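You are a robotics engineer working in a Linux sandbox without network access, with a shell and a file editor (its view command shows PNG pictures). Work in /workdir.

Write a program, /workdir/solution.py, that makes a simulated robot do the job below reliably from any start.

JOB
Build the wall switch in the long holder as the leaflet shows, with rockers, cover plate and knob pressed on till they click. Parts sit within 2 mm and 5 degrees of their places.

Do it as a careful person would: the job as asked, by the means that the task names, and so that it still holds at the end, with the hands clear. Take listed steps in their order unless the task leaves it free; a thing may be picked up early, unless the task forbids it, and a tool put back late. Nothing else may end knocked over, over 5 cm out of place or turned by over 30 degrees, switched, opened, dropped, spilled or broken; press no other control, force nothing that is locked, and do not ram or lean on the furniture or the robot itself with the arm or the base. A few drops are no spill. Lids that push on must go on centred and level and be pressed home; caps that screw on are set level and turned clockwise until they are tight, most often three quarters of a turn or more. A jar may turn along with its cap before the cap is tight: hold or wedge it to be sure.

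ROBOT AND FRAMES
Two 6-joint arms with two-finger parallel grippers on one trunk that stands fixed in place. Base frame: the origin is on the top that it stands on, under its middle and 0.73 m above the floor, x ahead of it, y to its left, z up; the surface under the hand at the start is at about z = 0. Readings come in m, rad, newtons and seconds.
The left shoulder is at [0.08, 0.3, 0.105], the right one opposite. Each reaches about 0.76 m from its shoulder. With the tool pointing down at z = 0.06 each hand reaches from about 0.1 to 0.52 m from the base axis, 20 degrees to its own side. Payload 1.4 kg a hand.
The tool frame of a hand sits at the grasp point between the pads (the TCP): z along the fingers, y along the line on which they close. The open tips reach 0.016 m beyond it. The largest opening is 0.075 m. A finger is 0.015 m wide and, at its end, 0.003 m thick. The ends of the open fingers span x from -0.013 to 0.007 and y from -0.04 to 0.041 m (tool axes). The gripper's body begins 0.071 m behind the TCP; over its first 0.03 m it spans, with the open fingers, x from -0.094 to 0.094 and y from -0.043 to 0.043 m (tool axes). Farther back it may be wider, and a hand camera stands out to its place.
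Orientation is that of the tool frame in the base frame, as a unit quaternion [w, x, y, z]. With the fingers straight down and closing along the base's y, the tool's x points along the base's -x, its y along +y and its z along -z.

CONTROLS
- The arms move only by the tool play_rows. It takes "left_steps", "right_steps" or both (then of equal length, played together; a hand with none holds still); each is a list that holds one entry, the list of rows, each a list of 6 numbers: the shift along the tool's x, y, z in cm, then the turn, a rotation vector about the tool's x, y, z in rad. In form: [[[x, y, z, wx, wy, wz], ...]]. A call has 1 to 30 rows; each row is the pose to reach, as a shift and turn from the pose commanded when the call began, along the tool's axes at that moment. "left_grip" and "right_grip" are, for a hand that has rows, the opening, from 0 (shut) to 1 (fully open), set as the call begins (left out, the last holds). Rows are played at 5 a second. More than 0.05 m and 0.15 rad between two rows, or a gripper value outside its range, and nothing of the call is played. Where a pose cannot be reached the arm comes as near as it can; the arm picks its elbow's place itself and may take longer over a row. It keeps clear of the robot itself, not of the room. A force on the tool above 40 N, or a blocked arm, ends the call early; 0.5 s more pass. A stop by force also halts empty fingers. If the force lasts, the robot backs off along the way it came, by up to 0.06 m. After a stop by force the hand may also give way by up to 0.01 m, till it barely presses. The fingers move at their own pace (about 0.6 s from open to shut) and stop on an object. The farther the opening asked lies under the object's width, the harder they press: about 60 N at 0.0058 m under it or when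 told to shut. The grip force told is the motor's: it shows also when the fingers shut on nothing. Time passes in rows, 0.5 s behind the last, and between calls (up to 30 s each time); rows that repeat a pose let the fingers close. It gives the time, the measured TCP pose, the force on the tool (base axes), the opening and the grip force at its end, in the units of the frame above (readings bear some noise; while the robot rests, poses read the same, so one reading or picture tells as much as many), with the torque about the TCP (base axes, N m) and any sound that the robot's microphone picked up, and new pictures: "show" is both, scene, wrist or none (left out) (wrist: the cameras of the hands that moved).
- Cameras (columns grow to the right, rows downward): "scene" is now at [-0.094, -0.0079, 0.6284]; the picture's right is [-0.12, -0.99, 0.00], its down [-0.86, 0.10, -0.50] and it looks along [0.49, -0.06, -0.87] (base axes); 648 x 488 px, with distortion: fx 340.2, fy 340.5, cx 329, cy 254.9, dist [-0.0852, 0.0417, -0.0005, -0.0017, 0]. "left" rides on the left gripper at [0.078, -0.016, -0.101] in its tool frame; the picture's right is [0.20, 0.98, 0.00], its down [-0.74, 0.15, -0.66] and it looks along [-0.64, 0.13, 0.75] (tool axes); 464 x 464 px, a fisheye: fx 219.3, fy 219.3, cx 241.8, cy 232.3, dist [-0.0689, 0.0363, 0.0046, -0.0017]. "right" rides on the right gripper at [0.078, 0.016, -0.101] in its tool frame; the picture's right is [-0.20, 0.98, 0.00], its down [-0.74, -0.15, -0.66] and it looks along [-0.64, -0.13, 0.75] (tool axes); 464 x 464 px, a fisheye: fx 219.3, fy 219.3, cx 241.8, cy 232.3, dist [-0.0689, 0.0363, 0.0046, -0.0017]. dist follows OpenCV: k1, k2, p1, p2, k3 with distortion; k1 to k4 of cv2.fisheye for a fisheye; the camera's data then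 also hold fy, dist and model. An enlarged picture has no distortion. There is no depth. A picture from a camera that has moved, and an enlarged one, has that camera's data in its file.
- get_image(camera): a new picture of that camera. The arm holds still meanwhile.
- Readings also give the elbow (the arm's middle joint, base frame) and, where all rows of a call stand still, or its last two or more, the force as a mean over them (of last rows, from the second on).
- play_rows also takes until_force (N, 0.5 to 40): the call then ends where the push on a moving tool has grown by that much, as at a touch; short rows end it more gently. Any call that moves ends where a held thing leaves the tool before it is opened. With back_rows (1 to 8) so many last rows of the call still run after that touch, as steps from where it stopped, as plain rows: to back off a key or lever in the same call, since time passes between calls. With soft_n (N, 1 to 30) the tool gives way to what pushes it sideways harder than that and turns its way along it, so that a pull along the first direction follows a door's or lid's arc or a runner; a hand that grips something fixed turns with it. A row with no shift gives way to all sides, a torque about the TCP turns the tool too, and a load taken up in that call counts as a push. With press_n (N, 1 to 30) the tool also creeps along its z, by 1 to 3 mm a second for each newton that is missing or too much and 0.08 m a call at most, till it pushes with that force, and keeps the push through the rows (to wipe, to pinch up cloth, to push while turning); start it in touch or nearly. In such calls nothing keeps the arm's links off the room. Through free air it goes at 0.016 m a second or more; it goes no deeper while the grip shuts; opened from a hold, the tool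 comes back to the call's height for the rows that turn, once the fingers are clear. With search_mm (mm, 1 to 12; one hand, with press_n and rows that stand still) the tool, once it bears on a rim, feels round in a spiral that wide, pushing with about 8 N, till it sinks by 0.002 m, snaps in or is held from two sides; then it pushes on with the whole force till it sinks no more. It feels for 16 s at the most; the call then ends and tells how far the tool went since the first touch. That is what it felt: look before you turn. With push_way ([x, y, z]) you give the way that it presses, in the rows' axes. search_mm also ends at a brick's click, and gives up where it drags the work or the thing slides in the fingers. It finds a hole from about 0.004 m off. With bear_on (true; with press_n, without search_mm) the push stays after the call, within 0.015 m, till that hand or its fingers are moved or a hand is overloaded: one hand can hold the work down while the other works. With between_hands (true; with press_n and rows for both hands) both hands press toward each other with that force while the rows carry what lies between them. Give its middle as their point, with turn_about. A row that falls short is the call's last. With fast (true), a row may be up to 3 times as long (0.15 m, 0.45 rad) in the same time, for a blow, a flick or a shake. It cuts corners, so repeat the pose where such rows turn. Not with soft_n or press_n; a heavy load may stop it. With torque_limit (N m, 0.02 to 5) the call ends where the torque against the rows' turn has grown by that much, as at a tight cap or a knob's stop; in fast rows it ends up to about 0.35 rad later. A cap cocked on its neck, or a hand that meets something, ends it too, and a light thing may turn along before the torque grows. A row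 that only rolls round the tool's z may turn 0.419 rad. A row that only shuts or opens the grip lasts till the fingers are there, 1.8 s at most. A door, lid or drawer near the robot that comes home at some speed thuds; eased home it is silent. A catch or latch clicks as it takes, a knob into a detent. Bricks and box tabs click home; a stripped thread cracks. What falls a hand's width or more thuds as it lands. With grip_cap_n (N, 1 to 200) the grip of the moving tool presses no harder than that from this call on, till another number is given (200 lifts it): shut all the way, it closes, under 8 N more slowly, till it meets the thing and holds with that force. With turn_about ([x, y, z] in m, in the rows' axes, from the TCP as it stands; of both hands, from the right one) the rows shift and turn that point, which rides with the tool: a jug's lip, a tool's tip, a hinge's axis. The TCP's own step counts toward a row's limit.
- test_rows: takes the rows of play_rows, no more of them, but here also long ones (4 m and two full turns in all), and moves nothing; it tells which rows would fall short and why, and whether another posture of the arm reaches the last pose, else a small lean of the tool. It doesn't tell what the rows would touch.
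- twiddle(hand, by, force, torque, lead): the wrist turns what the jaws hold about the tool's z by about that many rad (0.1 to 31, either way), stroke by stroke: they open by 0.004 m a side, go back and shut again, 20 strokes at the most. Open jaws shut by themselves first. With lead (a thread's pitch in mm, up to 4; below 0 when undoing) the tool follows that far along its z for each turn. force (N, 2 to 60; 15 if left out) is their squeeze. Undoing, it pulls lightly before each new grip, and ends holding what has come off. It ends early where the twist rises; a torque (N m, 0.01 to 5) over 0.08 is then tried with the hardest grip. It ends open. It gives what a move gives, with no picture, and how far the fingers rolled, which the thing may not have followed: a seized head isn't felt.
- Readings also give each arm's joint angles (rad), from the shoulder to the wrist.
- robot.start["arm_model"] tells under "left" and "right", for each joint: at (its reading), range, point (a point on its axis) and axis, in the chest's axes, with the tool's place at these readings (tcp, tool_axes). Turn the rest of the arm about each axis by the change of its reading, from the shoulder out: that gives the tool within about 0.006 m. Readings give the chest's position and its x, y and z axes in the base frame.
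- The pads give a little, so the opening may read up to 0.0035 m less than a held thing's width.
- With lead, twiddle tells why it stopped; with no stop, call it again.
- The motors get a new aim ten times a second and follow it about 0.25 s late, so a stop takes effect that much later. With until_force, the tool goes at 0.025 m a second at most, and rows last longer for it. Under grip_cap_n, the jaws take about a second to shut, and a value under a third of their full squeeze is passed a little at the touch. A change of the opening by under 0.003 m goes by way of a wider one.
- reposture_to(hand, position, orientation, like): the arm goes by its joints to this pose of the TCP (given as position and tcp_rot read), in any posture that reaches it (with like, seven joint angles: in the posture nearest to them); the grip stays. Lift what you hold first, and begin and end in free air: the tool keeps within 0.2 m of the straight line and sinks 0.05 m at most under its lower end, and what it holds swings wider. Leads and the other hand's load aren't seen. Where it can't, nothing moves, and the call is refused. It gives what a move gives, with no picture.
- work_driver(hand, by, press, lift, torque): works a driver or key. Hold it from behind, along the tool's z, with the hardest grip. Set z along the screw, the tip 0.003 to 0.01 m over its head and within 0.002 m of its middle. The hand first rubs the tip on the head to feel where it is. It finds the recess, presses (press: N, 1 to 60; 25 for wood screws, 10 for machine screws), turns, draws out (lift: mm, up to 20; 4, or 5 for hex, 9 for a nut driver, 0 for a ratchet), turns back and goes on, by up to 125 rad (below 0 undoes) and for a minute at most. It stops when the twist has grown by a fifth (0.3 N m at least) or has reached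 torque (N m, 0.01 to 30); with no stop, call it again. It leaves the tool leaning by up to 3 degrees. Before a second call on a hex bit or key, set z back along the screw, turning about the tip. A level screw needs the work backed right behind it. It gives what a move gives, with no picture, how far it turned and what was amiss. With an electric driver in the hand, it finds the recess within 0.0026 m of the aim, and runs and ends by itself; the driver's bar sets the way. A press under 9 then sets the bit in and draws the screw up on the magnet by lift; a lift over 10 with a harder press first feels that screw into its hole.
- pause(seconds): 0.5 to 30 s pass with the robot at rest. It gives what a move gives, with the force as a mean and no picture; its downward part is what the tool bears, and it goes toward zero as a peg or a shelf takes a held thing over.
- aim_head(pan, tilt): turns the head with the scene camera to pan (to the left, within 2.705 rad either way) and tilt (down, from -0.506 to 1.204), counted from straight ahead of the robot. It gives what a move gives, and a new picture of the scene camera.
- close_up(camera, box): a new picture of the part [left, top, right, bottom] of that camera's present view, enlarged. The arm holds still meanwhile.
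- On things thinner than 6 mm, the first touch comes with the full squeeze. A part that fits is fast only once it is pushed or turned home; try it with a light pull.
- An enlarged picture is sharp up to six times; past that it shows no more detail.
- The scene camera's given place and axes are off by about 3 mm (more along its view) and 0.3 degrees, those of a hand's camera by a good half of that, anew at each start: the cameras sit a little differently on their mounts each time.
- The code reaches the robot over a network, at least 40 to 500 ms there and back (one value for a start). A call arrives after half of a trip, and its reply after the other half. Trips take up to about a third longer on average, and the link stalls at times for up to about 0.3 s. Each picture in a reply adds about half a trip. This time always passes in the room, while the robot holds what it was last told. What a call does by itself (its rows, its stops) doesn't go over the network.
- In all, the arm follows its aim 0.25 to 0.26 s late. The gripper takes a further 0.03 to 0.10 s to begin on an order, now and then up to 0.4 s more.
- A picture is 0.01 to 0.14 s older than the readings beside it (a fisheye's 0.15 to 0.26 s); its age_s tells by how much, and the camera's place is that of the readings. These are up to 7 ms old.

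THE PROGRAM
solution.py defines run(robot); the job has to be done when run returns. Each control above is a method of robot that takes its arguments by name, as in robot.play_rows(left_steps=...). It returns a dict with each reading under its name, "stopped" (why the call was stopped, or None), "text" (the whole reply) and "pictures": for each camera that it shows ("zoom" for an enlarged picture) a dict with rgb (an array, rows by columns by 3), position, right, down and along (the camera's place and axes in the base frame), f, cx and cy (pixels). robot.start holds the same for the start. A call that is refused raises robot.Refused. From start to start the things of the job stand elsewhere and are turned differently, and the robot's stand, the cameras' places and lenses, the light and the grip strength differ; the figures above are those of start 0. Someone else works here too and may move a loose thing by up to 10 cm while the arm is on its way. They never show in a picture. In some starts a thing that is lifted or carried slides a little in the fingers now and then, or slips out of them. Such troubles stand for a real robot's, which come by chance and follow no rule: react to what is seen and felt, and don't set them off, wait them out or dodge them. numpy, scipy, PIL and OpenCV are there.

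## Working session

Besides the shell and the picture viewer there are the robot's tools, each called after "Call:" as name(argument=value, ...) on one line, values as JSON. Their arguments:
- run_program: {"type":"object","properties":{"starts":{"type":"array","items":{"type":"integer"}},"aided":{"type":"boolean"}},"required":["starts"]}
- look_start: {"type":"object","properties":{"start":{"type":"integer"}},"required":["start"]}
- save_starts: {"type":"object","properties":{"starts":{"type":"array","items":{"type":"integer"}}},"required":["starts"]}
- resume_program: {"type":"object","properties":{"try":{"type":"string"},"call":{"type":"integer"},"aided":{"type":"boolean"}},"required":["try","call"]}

Start 0 reads:
clock: 0.0
left_position: [0.3982, 0.2973, 0.1344]
left_tcp_rot: [0.001, -0.003, 1.0, -0.003]
left_wrist_force: [0.3, -0.5, 0.6]
left_ft_torque: [0.0, -0.01, 0.0]
left_grip_width: 0.0749
left_gripper_force: 0.1
left_joint angles: [0.005, 0.435, 0.0, 1.255, 1.449, 1.566, 0.01]
left_elbow: [0.1914, 0.2984, 0.3439]
right_position: [0.398, -0.2972, 0.1313]
right_tcp_rot: [0.001, 0.002, 1.0, 0.002]
right_wrist_force: [-0.5, 0.1, 0.1]
right_ft_torque: [-0.01, -0.04, 0.04]
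right_grip_width: 0.0752
right_gripper_force: 0.1
right_joint angles: [0.005, 0.431, 0.0, 1.272, 1.435, 1.567, 0.009]
right_elbow: [0.1896, -0.2967, 0.3445]
chest position: [0.0, -0.0002, 0.105]
chest axes: [[1.0, 0.0, 0.0], [0.0, 1.0, 0.0], [0.0, 0.0, 1.0]]
head pan, tilt: [-0.12, 1.049]
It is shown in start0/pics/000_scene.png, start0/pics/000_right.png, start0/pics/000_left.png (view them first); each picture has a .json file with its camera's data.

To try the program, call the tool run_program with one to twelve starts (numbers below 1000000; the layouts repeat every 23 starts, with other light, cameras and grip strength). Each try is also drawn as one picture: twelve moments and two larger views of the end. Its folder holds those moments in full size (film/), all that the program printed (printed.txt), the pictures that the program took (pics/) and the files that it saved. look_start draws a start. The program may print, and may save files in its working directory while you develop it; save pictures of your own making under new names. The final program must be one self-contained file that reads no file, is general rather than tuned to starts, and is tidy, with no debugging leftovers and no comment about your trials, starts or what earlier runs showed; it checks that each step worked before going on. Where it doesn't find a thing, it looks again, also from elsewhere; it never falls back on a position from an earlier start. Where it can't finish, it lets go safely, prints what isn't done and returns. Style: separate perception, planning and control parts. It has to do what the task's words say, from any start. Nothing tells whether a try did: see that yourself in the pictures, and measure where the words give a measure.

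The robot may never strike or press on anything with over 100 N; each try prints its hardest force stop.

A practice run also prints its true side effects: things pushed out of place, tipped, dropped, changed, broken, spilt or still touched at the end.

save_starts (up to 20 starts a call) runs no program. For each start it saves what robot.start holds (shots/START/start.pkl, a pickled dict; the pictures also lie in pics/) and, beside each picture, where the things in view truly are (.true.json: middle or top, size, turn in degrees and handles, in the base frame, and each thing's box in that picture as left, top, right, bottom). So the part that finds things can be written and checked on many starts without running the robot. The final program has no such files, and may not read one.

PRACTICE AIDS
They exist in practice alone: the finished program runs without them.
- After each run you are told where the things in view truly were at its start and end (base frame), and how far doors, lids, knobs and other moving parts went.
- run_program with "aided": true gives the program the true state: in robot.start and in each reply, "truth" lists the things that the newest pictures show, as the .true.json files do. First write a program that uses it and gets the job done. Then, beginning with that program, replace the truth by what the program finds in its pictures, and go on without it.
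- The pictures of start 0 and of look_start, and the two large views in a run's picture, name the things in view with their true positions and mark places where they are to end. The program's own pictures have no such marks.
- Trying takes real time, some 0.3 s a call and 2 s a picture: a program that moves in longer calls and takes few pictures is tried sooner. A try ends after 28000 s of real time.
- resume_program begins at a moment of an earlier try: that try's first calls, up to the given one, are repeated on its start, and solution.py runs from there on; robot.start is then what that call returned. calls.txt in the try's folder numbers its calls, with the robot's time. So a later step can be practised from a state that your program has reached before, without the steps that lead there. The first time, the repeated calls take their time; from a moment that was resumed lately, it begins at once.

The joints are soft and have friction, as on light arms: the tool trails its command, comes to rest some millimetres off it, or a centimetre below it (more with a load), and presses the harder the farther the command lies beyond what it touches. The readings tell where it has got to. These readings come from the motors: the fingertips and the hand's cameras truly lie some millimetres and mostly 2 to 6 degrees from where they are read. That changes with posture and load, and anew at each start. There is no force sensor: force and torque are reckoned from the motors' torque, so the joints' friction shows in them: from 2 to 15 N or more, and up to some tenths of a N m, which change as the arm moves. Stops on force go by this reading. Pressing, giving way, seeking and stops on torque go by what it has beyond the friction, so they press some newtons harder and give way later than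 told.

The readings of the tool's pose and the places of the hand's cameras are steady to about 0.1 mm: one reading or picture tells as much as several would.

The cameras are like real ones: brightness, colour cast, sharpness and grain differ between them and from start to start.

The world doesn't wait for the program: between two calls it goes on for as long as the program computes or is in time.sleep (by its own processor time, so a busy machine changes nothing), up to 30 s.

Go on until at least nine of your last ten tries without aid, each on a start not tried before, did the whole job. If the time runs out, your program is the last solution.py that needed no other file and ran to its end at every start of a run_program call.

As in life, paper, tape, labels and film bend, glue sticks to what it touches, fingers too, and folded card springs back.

```bash
cd /workdir; ls -laR . | head -50; cat start0/pics/*.json; nproc; free -g
```

```text
.:
total 16
drwxr-xr-x  4 agent agent 4096 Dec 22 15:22 .
drwxr-xr-x 22 root  root  4096 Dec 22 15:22 ..
drwxr-xr-x  2 agent agent 4096 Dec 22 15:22 pics
drwxr-xr-x  3 agent agent 4096 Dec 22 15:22 start0

./pics:
total 8
drwxr-xr-x 2 agent agent 4096 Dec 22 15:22 .
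drwxr-xr-x 4 agent agent 4096 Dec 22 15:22 ..

./start0:
total 12
drwxr-xr-x 3 agent agent 4096 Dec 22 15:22 .
drwxr-xr-x 4 agent agent 4096 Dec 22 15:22 ..
drwxr-xr-x 2 agent agent 4096 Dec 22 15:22 pics

./start0/pics:
total 984
drwxr-xr-x 2 agent agent   4096 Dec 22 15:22 .
drwxr-xr-x 3 agent agent   4096 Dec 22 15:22 ..
-rw-r--r-- 1 agent agent    274 Jan  1  1970 000_left.json
-rw-r--r-- 1 agent agent 260926 Jan  1  1970 000_left.png
-rw-r--r-- 1 agent agent    277 Jan  1  1970 000_right.json
-rw-r--r-- 1 agent agent 295155 Jan  1  1970 000_right.png
-rw-r--r-- 1 agent agent    279 Jan  1  1970 000_scene.json
-rw-r--r-- 1 agent agent 424153 Jan  1  1970 000_scene.png
{"position": [0.3204, 0.2821, 0.2356], "right": [-0.206, 0.9786, -0.0067], "down": [0.7369, 0.1596, 0.6569], "along": [0.6439, 0.1304, -0.754], "f": 219.3, "cx": 241.8, "cy": 232.3, "fy": 219.3, "dist": [-0.0689, 0.0363, 0.0046, -0.0017], "model": "fisheye", "age_s": 0.208}{"position": [0.3187, -0.2809, 0.2323], "right": [0.2072, 0.9783, 0.0028], "down": [0.7368, -0.1579, 0.6575], "along": [0.6436, -0.1341, -0.7535], "f": 219.3, "cx": 241.8, "cy": 232.3, "fy": 219.3, "dist": [-0.0689, 0.0363, 0.0046, -0.0017], "model": "fisheye", "age_s": 0.204}{"position": [-0.094, -0.0079, 0.6284], "right": [-0.1198, -0.9928, 0.0], "down": [-0.861, 0.1039, -0.4979], "along": [0.4943, -0.0596, -0.8672], "f": 340.2, "cx": 329.0, "cy": 254.9, "fy": 340.5, "dist": [-0.0852, 0.0417, -0.0005, -0.0017, 0], "model": "radial", "age_s": 0.055}2
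               total        used        free      shared  buff/cache   available
Mem:               3           0           3           0           0           3
Swap:              0           0           0
```

View /workdir/start0/pics/000_scene.png

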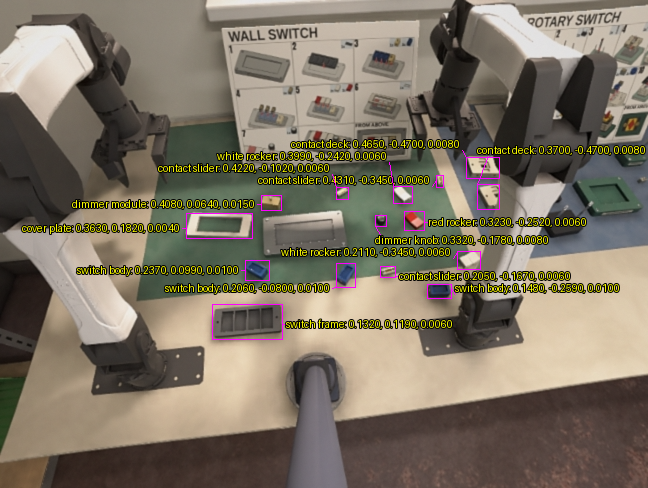

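View /workdir/start0/pics/000_right.png

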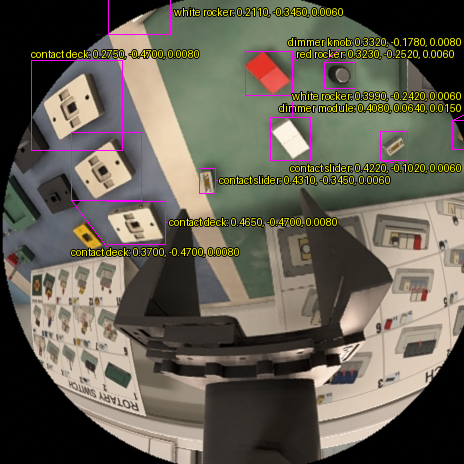

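View /workdir/start0/pics/000_left.png

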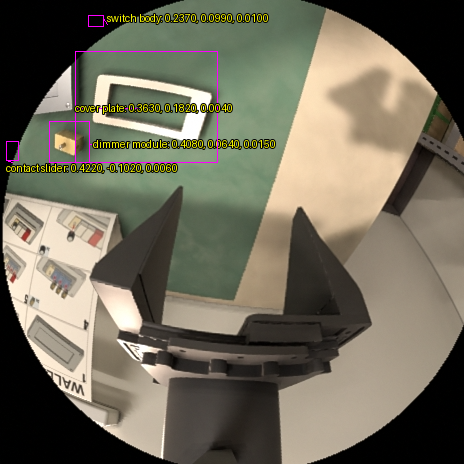

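Call:
save_starts(starts=[0,1,2,3,4,5,6,7,8,9,10,11])

```text
shots/0: start.pkl, pics/000_scene.true.json, pics/000_right.true.json, pics/000_left.true.json
shots/1: start.pkl, pics/000_scene.true.json, pics/000_right.true.json, pics/000_left.true.json
shots/2: start.pkl, pics/000_scene.true.json, pics/000_right.true.json, pics/000_left.true.json
shots/3: start.pkl, pics/000_scene.true.json, pics/000_right.true.json, pics/000_left.true.json
shots/4: start.pkl, pics/000_scene.true.json, pics/000_right.true.json, pics/000_left.true.json
shots/5: start.pkl, pics/000_scene.true.json, pics/000_right.true.json, pics/000_left.true.json
shots/6: start.pkl, pics/000_scene.true.json, pics/000_right.true.json, pics/000_left.true.json
shots/7: start.pkl, pics/000_scene.true.json, pics/000_right.true.json, pics/000_left.true.json
shots/8: start.pkl, pics/000_scene.true.json, pics/000_right.true.json, pics/000_left.true.json
shots/9: start.pkl, pics/000_scene.true.json, pics/000_right.true.json, pics/000_left.true.json
shots/10: start.pkl, pics/000_scene.true.json, pics/000_right.true.json, pics/000_left.true.json
shots/11: start.pkl, pics/000_scene.true.json, pics/000_right.true.json, pics/000_left.true.json
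```

```bash
cd /workdir; ls -R shots | head -30; cat shots/0/pics/*scene.true.json; python3 -c "
import pickle
s=pickle.load(open('shots/0/start.pkl','rb'))
for k,v in s.items():
    if k!='pictures': print(k, v)
print({k:list(v.keys()) for k,v in s['pictures'].items()})
"; python3 -c "import cv2, scipy, numpy; print(cv2.__version__, scipy.__version__, numpy.__version__)"; pip list 2>/dev/null; which gcc g++ cc
```

```text
shots:
0
1
10
11
2
3
4
5
6
7
8
9

shots/0:
pics
start.pkl

shots/0/pics:
000_left.json
000_left.png
000_left.true.json
000_right.json
000_right.png
000_right.true.json
000_scene.json
000_scene.png
000_scene.true.json

shots/1:
{"time_s": 0.0, "things": [{"name": "switch frame", "centre": [0.132, 0.119, 0.006], "size": [0.126, 0.054, 0.012], "yaw": -91.0, "tilt": 0, "foot_top_z": [0.0, 0.012], "box": [212, 304, 282, 339]}, {"name": "switch body", "centre": [0.206, -0.08, 0.01], "size": [0.022, 0.04, 0.019], "yaw": -129.0, "tilt": 0, "foot_top_z": [0.0, 0.019], "box": [336, 263, 355, 287]}, {"name": "contact slider", "centre": [0.205, -0.167, 0.006], "size": [0.028, 0.013, 0.011], "yaw": 99.0, "tilt": 0, "foot_top_z": [0.0, 0.011], "box": [380, 266, 395, 277]}, {"name": "switch body", "centre": [0.237, 0.099, 0.01], "size": [0.022, 0.04, 0.019], "yaw": 144.0, "tilt": 0, "foot_top_z": [0.0, 0.019], "box": [245, 260, 269, 280]}, {"name": "contact slider", "centre": [0.431, -0.345, 0.006], "size": [0.028, 0.013, 0.011], "yaw": 171.0, "tilt": 0, "foot_top_z": [0.0, 0.011], "box": [436, 175, 443, 187]}, {"name": "switch body", "centre": [0.148, -0.259, 0.01], "size": [0.022, 0.04, 0.019], "yaw": -5.0, "tilt": 0, "foot_top_z": [0.0, 0.019], "box": [427, 284, 451, 298]}, {"name": "contact slider", "centre": [0.422, -0.102, 0.006], "size": [0.028, 0.013, 0.011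], "yaw": -59.0, "tilt": 0, "foot_top_z": [0.0, 0.011], "box": [336, 187, 348, 199]}, {"name": "dimmer module", "centre": [0.408, 0.064, 0.015], "size": [0.022, 0.04, 0.029], "yaw": 163.0, "tilt": 0, "foot_top_z": [0.0, 0.029], "box": [261, 195, 281, 210]}, {"name": "red rocker", "centre": [0.323, -0.252, 0.006], "size": [0.023, 0.04, 0.012], "yaw": 119.0, "tilt": 0, "foot_top_z": [0.0, 0.012], "box": [404, 211, 424, 230]}, {"name": "white rocker", "centre": [0.399, -0.242, 0.006], "size": [0.023, 0.04, 0.012], "yaw": 116.0, "tilt": 0, "foot_top_z": [0.0, 0.012], "box": [393, 186, 412, 203]}, {"name": "white rocker", "centre": [0.211, -0.345, 0.006], "size": [0.023, 0.04, 0.012], "yaw": 20.0, "tilt": 0, "foot_top_z": [0.0, 0.012], "box": [457, 251, 480, 269]}, {"name": "cover plate", "centre": [0.363, 0.182, 0.004], "size": [0.14, 0.06, 0.008], "yaw": 81.0, "tilt": 0, "foot_top_z": [0.0, 0.008], "box": [186, 213, 252, 238]}, {"name": "dimmer knob", "centre": [0.332, -0.178, 0.008], "size": [0.021, 0.02, 0.015], "yaw": 77.0, "tilt": 0, "foot_top_z": [0.0, 0.015], "box": [375, 215, 386, 226]}, {"name": "contact deck", "centre": [0.37, -0.47, 0.008], "size": [0.076, 0.056, 0.015], "yaw": -85.0, "tilt": 0, "foot_top_z": [0.0, 0.015], "box": [477, 184, 499, 209]}, {"name": "contact deck", "centre": [0.465, -0.47, 0.008], "size": [0.076, 0.056, 0.015], "yaw": -96.0, "tilt": 0, "foot_top_z": [0.0, 0.015], "box": [466, 157, 499, 178]}, {"name": "contact deck", "centre": [0.275, -0.47, 0.008], "size": [0.076, 0.056, 0.015], "yaw": -93.0, "tilt": 0, "foot_top_z": [0.0, 0.015]}]}stopped None
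text clock: 0.0
left_position: [0.3982, 0.2973, 0.1344]
left_tcp_rot: [0.001, -0.003, 1.0, -0.003]
left_wrist_force: [0.3, -0.5, 0.6]
left_ft_torque: [0.0, -0.01, 0.0]
left_grip_width: 0.0749
left_gripper_force: 0.1
left_joint angles: [0.005, 0.435, 0.0, 1.255, 1.449, 1.566, 0.01]
left_elbow: [0.1914, 0.2984, 0.3439]
right_position: [0.398, -0.2972, 0.1313]
right_tcp_rot: [0.001, 0.002, 1.0, 0.002]
right_wrist_force: [-0.5, 0.1, 0.1]
right_ft_torque: [-0.01, -0.04, 0.04]
right_grip_width: 0.0752
right_gripper_force: 0.1
right_joint angles: [0.005, 0.431, 0.0, 1.272, 1.435, 1.567, 0.009]
right_elbow: [0.1896, -0.2967, 0.3445]
chest position: [0.0, -0.0002, 0.105]
chest axes: [[1.0, 0.0, 0.0], [0.0, 1.0, 0.0], [0.0, 0.0, 1.0]]
head pan, tilt: [-0.12, 1.049]
clock 0.0
left_position [0.3982, 0.2973, 0.1344]
left_tcp_rot [0.001, -0.003, 1.0, -0.003]
left_wrist_force [0.3, -0.5, 0.6]
left_ft_torque [0.0, -0.01, 0.0]
left_grip_width 0.0749
left_gripper_force 0.1
left_joint angles [0.005, 0.435, 0.0, 1.255, 1.449, 1.566, 0.01]
left_elbow [0.1914, 0.2984, 0.3439]
right_position [0.398, -0.2972, 0.1313]
right_tcp_rot [0.001, 0.002, 1.0, 0.002]
right_wrist_force [-0.5, 0.1, 0.1]
right_ft_torque [-0.01, -0.04, 0.04]
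right_grip_width 0.0752
right_gripper_force 0.1
right_joint angles [0.005, 0.431, 0.0, 1.272, 1.435, 1.567, 0.009]
right_elbow [0.1896, -0.2967, 0.3445]
chest position [0.0, -0.0002, 0.105]
chest axes [[1.0, 0.0, 0.0], [0.0, 1.0, 0.0], [0.0, 0.0, 1.0]]
head pan, tilt [-0.12, 1.049]
arm_model {'left': {'at': [0.00524, 0.43529, 0.0, 1.25489, 1.4488, 1.56608, 0.0096], 'range': [[-2.58309, 3.01942], [-1.53589, 2.05949], [0.0, 0.0], [0.03491, 3.05433], [-1.53589, 1.53589], [0.03491, 3.10669], [-2.05949, 2.05949]], 'point': [[0.06, 0.3, -0.0409], [0.08, 0.2999, 0.0], [0.08, 0.2999, 0.0], [0.1913, 0.2993, 0.2394], [0.4417, 0.298, 0.2698], [0.4814, 0.2978, 0.1959], [0.442, 0.2979, 0.1605]], 'axis': [[0.0, 0.0, -1.0], [0.0052, 1.0, 0.0], [0.0, 0.0, 0.0], [0.0052, 1.0, 0.0], [0.0052, 1.0, 0.0], [1.0, -0.0052, 0.0026], [-0.0025, 0.0047, 1.0]], 'slides': [False, False, False, False, False, False, False], 'tcp': [0.3983, 0.2971, 0.0294], 'tool_axes': [[-1.0, -0.0045, -0.0025], [-0.0045, 1.0, -0.0047], [0.0025, -0.0047, -1.0]]}, 'right': {'at': [0.00524, 0.43179, 0.0, 1.272, 1.43536, 1.56643, 0.00838], 'range': [[-2.58309, 3.01942], [-1.53589, 2.05949], [0.0, 0.0], [0.03491, 3.05433], [-1.53589, 1.53589], [0.03491, 3.10669], [-2.05949, 2.05949]], 'point': [[0.06, -0.3, -0.0409], [0.08, -0.2999, 0.0], [0.08, -0.2999, 0.0], [0.1905, -0.2993, 0.2398], [0.4413, -0.298, 0.2668], [0.481, -0.2978, 0.1929], [0.4415, -0.2978, 0.1575]], 'axis': [[0.0, 0.0, 1.0], [-0.0052, 1.0, 0.0], [0.0, 0.0, 0.0], [-0.0052, 1.0, 0.0], [-0.0052, 1.0, 0.0], [-1.0, -0.0052, -0.0024], [0.0024, 0.0043, -1.0]], 'slides': [False, False, False, False, False, False, False], 'tcp': [0.3979, -0.2971, 0.0264], 'tool_axes': [[-1.0, 0.0031, -0.0024], [0.0031, 1.0, 0.0043], [0.0024, 0.0043, -1.0]]}}
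{'scene': ['position', 'right', 'down', 'along', 'f', 'cx', 'cy', 'fy', 'dist', 'model', 'age_s', 'rgb'], 'right': ['position', 'right', 'down', 'along', 'f', 'cx', 'cy', 'fy', 'dist', 'model', 'age_s', 'rgb'], 'left': ['position', 'right', 'down', 'along', 'f', 'cx', 'cy', 'fy', 'dist', 'model', 'age_s', 'rgb']}
4.12.0 1.16.1 2.3.5which: no gcc in (/usr/local/sbin:/usr/local/bin:/usr/sbin:/usr/bin:/sbin:/bin)
which: no g++ in (/usr/local/sbin:/usr/local/bin:/usr/sbin:/usr/bin:/sbin:/bin)
which: no cc in (/usr/local/sbin:/usr/local/bin:/usr/sbin:/usr/bin:/sbin:/bin)
```

Call:
save_starts(starts=[12,13,14,15,16,17,18,19,20,21,22])

```text
shots/12: start.pkl, pics/000_scene.true.json, pics/000_right.true.json, pics/000_left.true.json
shots/13: start.pkl, pics/000_scene.true.json, pics/000_right.true.json, pics/000_left.true.json
shots/14: start.pkl, pics/000_scene.true.json, pics/000_right.true.json, pics/000_left.true.json
shots/15: start.pkl, pics/000_scene.true.json, pics/000_right.true.json, pics/000_left.true.json
shots/16: start.pkl, pics/000_scene.true.json, pics/000_right.true.json, pics/000_left.true.json
shots/17: start.pkl, pics/000_scene.true.json, pics/000_right.true.json, pics/000_left.true.json
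shots/18: start.pkl, pics/000_scene.true.json, pics/000_right.true.json, pics/000_left.true.json
shots/19: start.pkl, pics/000_scene.true.json, pics/000_right.true.json, pics/000_left.true.json
shots/20: start.pkl, pics/000_scene.true.json, pics/000_right.true.json, pics/000_left.true.json
shots/21: start.pkl, pics/000_scene.true.json, pics/000_right.true.json, pics/000_left.true.json
shots/22: start.pkl, pics/000_scene.true.json, pics/000_right.true.json, pics/000_left.true.json
```

```bash
cd /workdir; mkdir -p dev; cat > solution.py <<'EOF'
import numpy as np, pickle
def run(robot):
    r = robot.close_up(camera="scene", box=[215,10,435,175])
    print(r["text"])
    for box in ([220,35,300,95],[285,30,365,90],[345,25,425,85],[225,80,305,140],[290,75,370,135],[345,70,425,130],[230,115,310,175],[290,110,370,170],[345,110,425,170],
                [255,195,355,270],[205,285,290,350],[180,195,260,255],[325,255,405,315],[365,180,445,240],[245,185,295,222],[235,250,285,288]):
        r = robot.close_up(camera="scene", box=box)
    print({k:v for k,v in r["pictures"]["zoom"].items() if k!="rgb"}, r["pictures"]["zoom"]["rgb"].shape)
    print(r.get("truth"))
EOF
python3 - <<'EOF'
from PIL import Image
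W,H=648,488
im=Image.new('RGB',(W*3,H*2))
for i in range(6):
    im.paste(Image.open(f'/workdir/shots/{i+1}/pics/000_scene.png'),((i%3)*W,(i//3)*H))
im.save('/workdir/dev/m.png')
EOF
```

```text
(no output)
```

Call:
run_program(starts=[0], aided=true)

```text
start 0: the program ran to its end; ended at 7 s after 17 calls; force stops 0; side effects: none; picture: runs/003_start0/film.png
truly, at the start (base frame, m): switch frame middle [0.132, 0.119, 0.006], turned -91.0 degrees; switch body middle [0.206, -0.08, 0.01], turned -129.0 degrees; contact slider middle [0.205, -0.167, 0.006], turned 99.0 degrees; switch body middle [0.237, 0.099, 0.01], turned 144.0 degrees; contact slider middle [0.431, -0.345, 0.006], turned 171.0 degrees; switch body middle [0.148, -0.259, 0.01], turned -5.0 degrees; contact slider middle [0.422, -0.102, 0.006], turned -59.0 degrees; dimmer module middle [0.408, 0.064, 0.015], turned 163.0 degrees; red rocker middle [0.323, -0.252, 0.006], turned 119.0 degrees; white rocker middle [0.399, -0.242, 0.006], turned 116.0 degrees; white rocker middle [0.211, -0.345, 0.006], turned 20.0 degrees; cover plate middle [0.363, 0.182, 0.004], turned 81.0 degrees; dimmer knob middle [0.332, -0.178, 0.008], turned 77.0 degrees; contact deck middle [0.37, -0.47, 0.008], turned -85.0 degrees; contact deck middle [0.465, -0.47, 0.008], turned -96.0 degrees; contact deck middle [0.275, -0.47, 0.008], turned -93.0 degrees
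truly, at the end (base frame, m): switch frame middle [0.132, 0.119, 0.006], turned -91.0 degrees; switch body middle [0.206, -0.08, 0.01], turned -129.0 degrees; contact slider middle [0.205, -0.167, 0.006], turned 99.0 degrees; switch body middle [0.237, 0.099, 0.01], turned 144.0 degrees; contact slider middle [0.431, -0.345, 0.006], turned 171.0 degrees; switch body middle [0.148, -0.259, 0.01], turned -5.0 degrees; contact slider middle [0.422, -0.102, 0.006], turned -59.0 degrees; dimmer module middle [0.408, 0.064, 0.015], turned 163.0 degrees; red rocker middle [0.323, -0.252, 0.006], turned 119.0 degrees; white rocker middle [0.399, -0.242, 0.006], turned 116.0 degrees; white rocker middle [0.211, -0.345, 0.006], turned 20.0 degrees; cover plate middle [0.363, 0.182, 0.004], turned 81.0 degrees; dimmer knob middle [0.332, -0.178, 0.008], turned 77.0 degrees; contact deck middle [0.37, -0.47, 0.008], turned -85.0 degrees; contact deck middle [0.465, -0.47, 0.008], turned -96.0 degrees; contact deck middle [0.275, -0.47, 0.008], turned -93.0 degrees
.0079,  0.6284]), 'right': array([-0.1198, -0.9928,  0.    ]), 'down': array([-0.861 ,  0.1039, -0.4979]), 'along': array([ 0.4943, -0.0596, -0.8672]), 'f': 4341.7, 'cx': 1207.8, 'cy': 62.7, 'age_s': 0.028} (488, 648, 3)
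[{'name': 'switch frame', 'centre': [0.132, 0.119, 0.006], 'size': [0.126, 0.054, 0.012], 'yaw': -91.0, 'tilt': 0, 'foot_top_z': [0.0, 0.012]}, {'name': 'switch body', 'centre': [0.206, -0.08, 0.01], 'size': [0.022, 0.04, 0.019], 'yaw': -129.0, 'tilt': 0, 'foot_top_z': [0.0, 0.019]}, {'name': 'contact slider', 'centre': [0.205, -0.167, 0.006], 'size': [0.028, 0.013, 0.011], 'yaw': 99.0, 'tilt': 0, 'foot_top_z': [0.0, 0.011]}, {'name': 'switch body', 'centre': [0.237, 0.099, 0.01], 'size': [0.022, 0.04, 0.019], 'yaw': 144.0, 'tilt': 0, 'foot_top_z': [0.0, 0.019]}, {'name': 'contact slider', 'centre': [0.431, -0.345, 0.006], 'size': [0.028, 0.013, 0.011], 'yaw': 171.0, 'tilt': 0, 'foot_top_z': [0.0, 0.011]}, {'name': 'switch body', 'centre': [0.148, -0.259, 0.01], 'size': [0.022, 0.04, 0.019], 'yaw': -5.0, 'tilt': 0, 'foot_top_z': [0.0, 0.019]}, {'name': 'contact slider', 'centre': [0.422, -0.102, 0.006], 'size': [0.028, 0.013, 0.011], 'yaw': -59.0, 'tilt': 0, 'foot_top_z': [0.0, 0.011]}, {'name': 'dimmer module', 'centre': [0.408, 0.064, 0.015], 'size': [0.022, 0.04, 0.029], 'yaw': 163.0, 'tilt': 0, 'foot_top_z': [0.0, 0.029]}, {'name': 'red rocker', 'centre': [0.323, -0.252, 0.006], 'size': [0.023, 0.04, 0.012], 'yaw': 119.0, 'tilt': 0, 'foot_top_z': [0.0, 0.012]}, {'name': 'white rocker', 'centre': [0.399, -0.242, 0.006], 'size': [0.023, 0.04, 0.012], 'yaw': 116.0, 'tilt': 0, 'foot_top_z': [0.0, 0.012]}, {'name': 'white rocker', 'centre': [0.211, -0.345, 0.006], 'size': [0.023, 0.04, 0.012], 'yaw': 20.0, 'tilt': 0, 'foot_top_z': [0.0, 0.012]}, {'name': 'cover plate', 'centre': [0.363, 0.182, 0.004], 'size': [0.14, 0.06, 0.008], 'yaw': 81.0, 'tilt': 0, 'foot_top_z': [0.0, 0.008]}, {'name': 'dimmer knob', 'centre': [0.332, -0.178, 0.008], 'size': [0.021, 0.02, 0.015], 'yaw':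 77.0, 'tilt': 0, 'foot_top_z': [0.0, 0.015]}, {'name': 'contact deck', 'centre': [0.37, -0.47, 0.008], 'size': [0.076, 0.056, 0.015], 'yaw': -85.0, 'tilt': 0, 'foot_top_z': [0.0, 0.015]}, {'name': 'contact deck', 'centre': [0.465, -0.47, 0.008], 'size': [0.076, 0.056, 0.015], 'yaw': -96.0, 'tilt': 0, 'foot_top_z': [0.0, 0.015]}, {'name': 'contact deck', 'centre': [0.275, -0.47, 0.008], 'size': [0.076, 0.056, 0.015], 'yaw': -93.0, 'tilt': 0, 'foot_top_z': [0.0, 0.015]}]
```

View /workdir/dev/m.png

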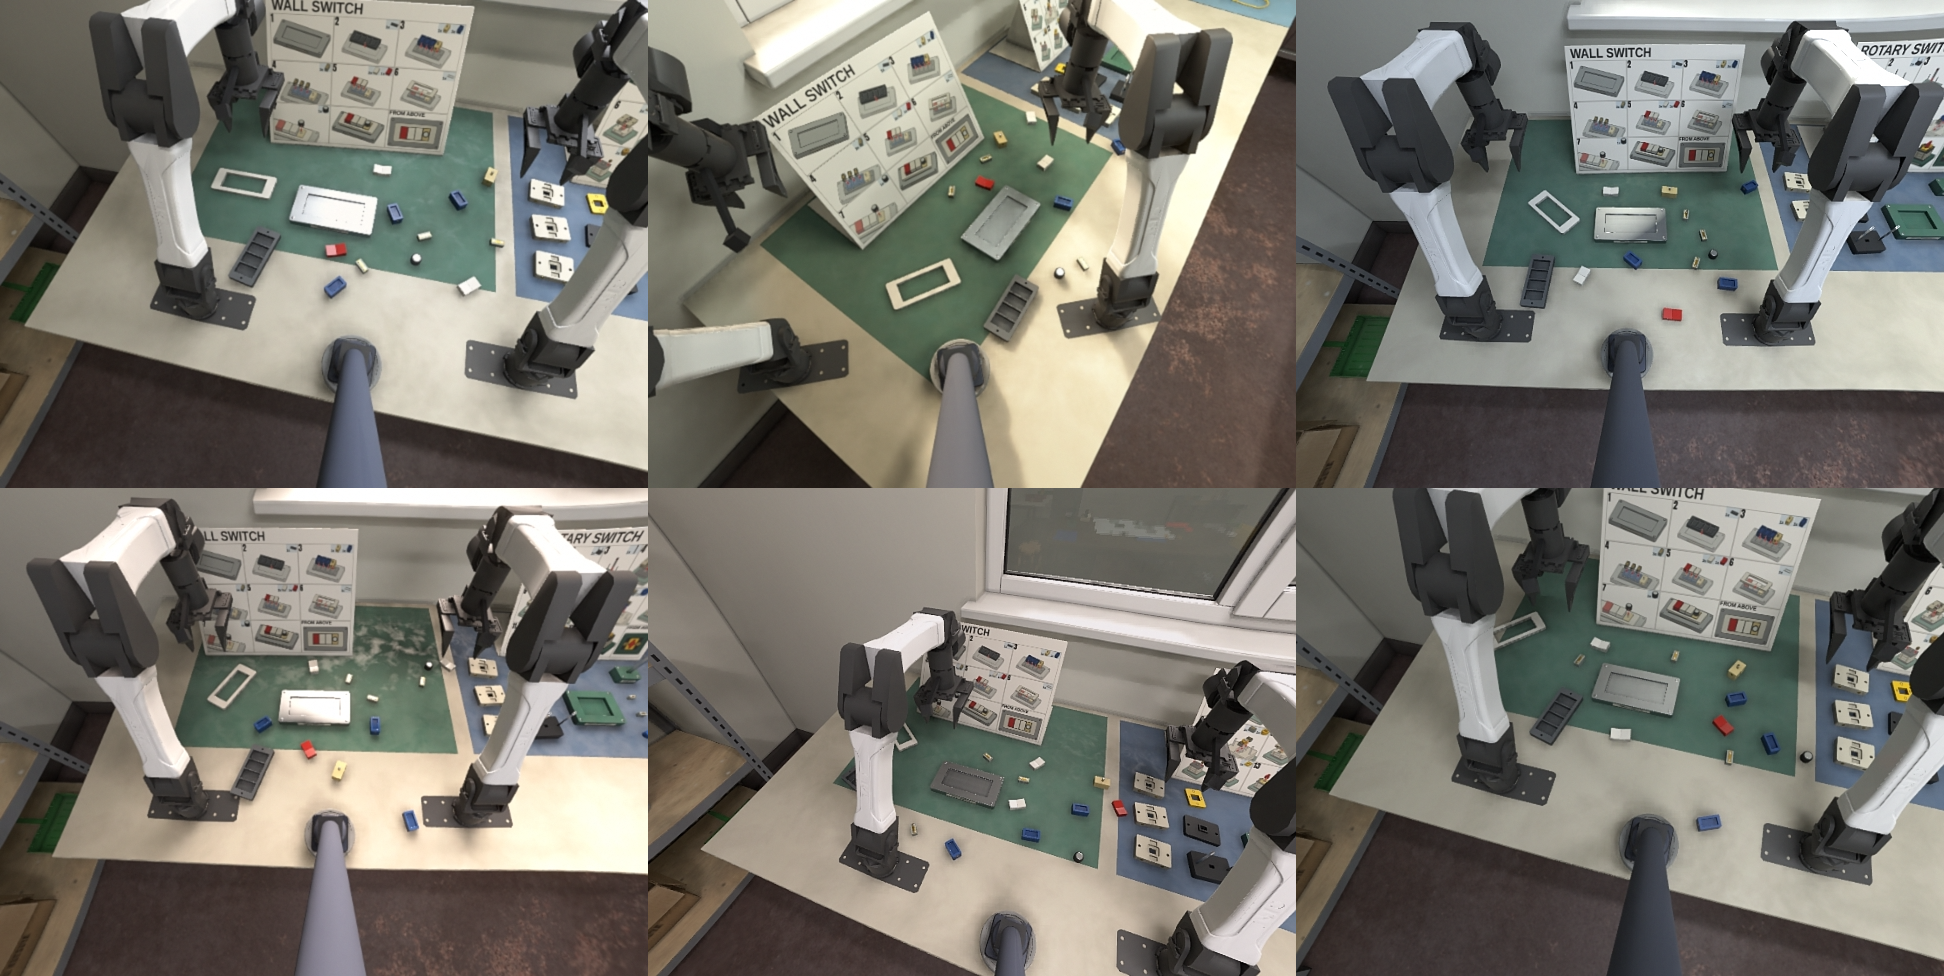

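```bash
cd /workdir; ls runs/003_start0 runs/003_start0/pics; cat runs/003_start0/calls.txt | head; cat > dev/mont.py <<'EOF'
import sys
from PIL import Image
out=sys.argv[1]; cols=int(sys.argv[2]); fs=sys.argv[3:]
ims=[Image.open(f).convert('RGB') for f in fs]
W=max(i.width for i in ims);H=max(i.height for i in ims)
rows=(len(ims)+cols-1)//cols
im=Image.new('RGB',(W*cols,H*rows))
for i,m in enumerate(ims): im.paste(m,((i%cols)*W,(i//cols)*H))
im.save(out)
EOF
python3 dev/mont.py dev/m.png 3 $(ls runs/003_start0/pics/*zoom*.png | sed -n 2,10p); python3 dev/mont.py dev/m2.png 3 $(ls runs/003_start0/pics/*zoom*.png | sed -n 11,17p) $(ls runs/003_start0/pics/*zoom*.png | sed -n 1p)
```

```text
runs/003_start0:
calls.txt
film
film.png
pics
printed.txt
solution.py

runs/003_start0/pics:
000_left.json
000_left.png
000_right.json
000_right.png
000_scene.json
000_scene.png
001_zoom.json
001_zoom.png
002_zoom.json
002_zoom.png
003_zoom.json
003_zoom.png
004_zoom.json
004_zoom.png
005_zoom.json
005_zoom.png
006_zoom.json
006_zoom.png
007_zoom.json
007_zoom.png
008_zoom.json
008_zoom.png
009_zoom.json
009_zoom.png
010_zoom.json
010_zoom.png
011_zoom.json
011_zoom.png
012_zoom.json
012_zoom.png
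013_zoom.json
013_zoom.png
015_zoom.json
015_zoom.png
016_zoom.json
016_zoom.png
017_zoom.json
017_zoom.png
018_zoom.json
018_zoom.png
1 0.1 s close_up
2 0.6 s close_up
3 1.0 s close_up
4 1.4 s close_up
5 1.8 s close_up
6 2.2 s close_up
7 2.6 s close_up
8 3.0 s close_up
9 3.4 s close_up
10 3.8 s close_up
```

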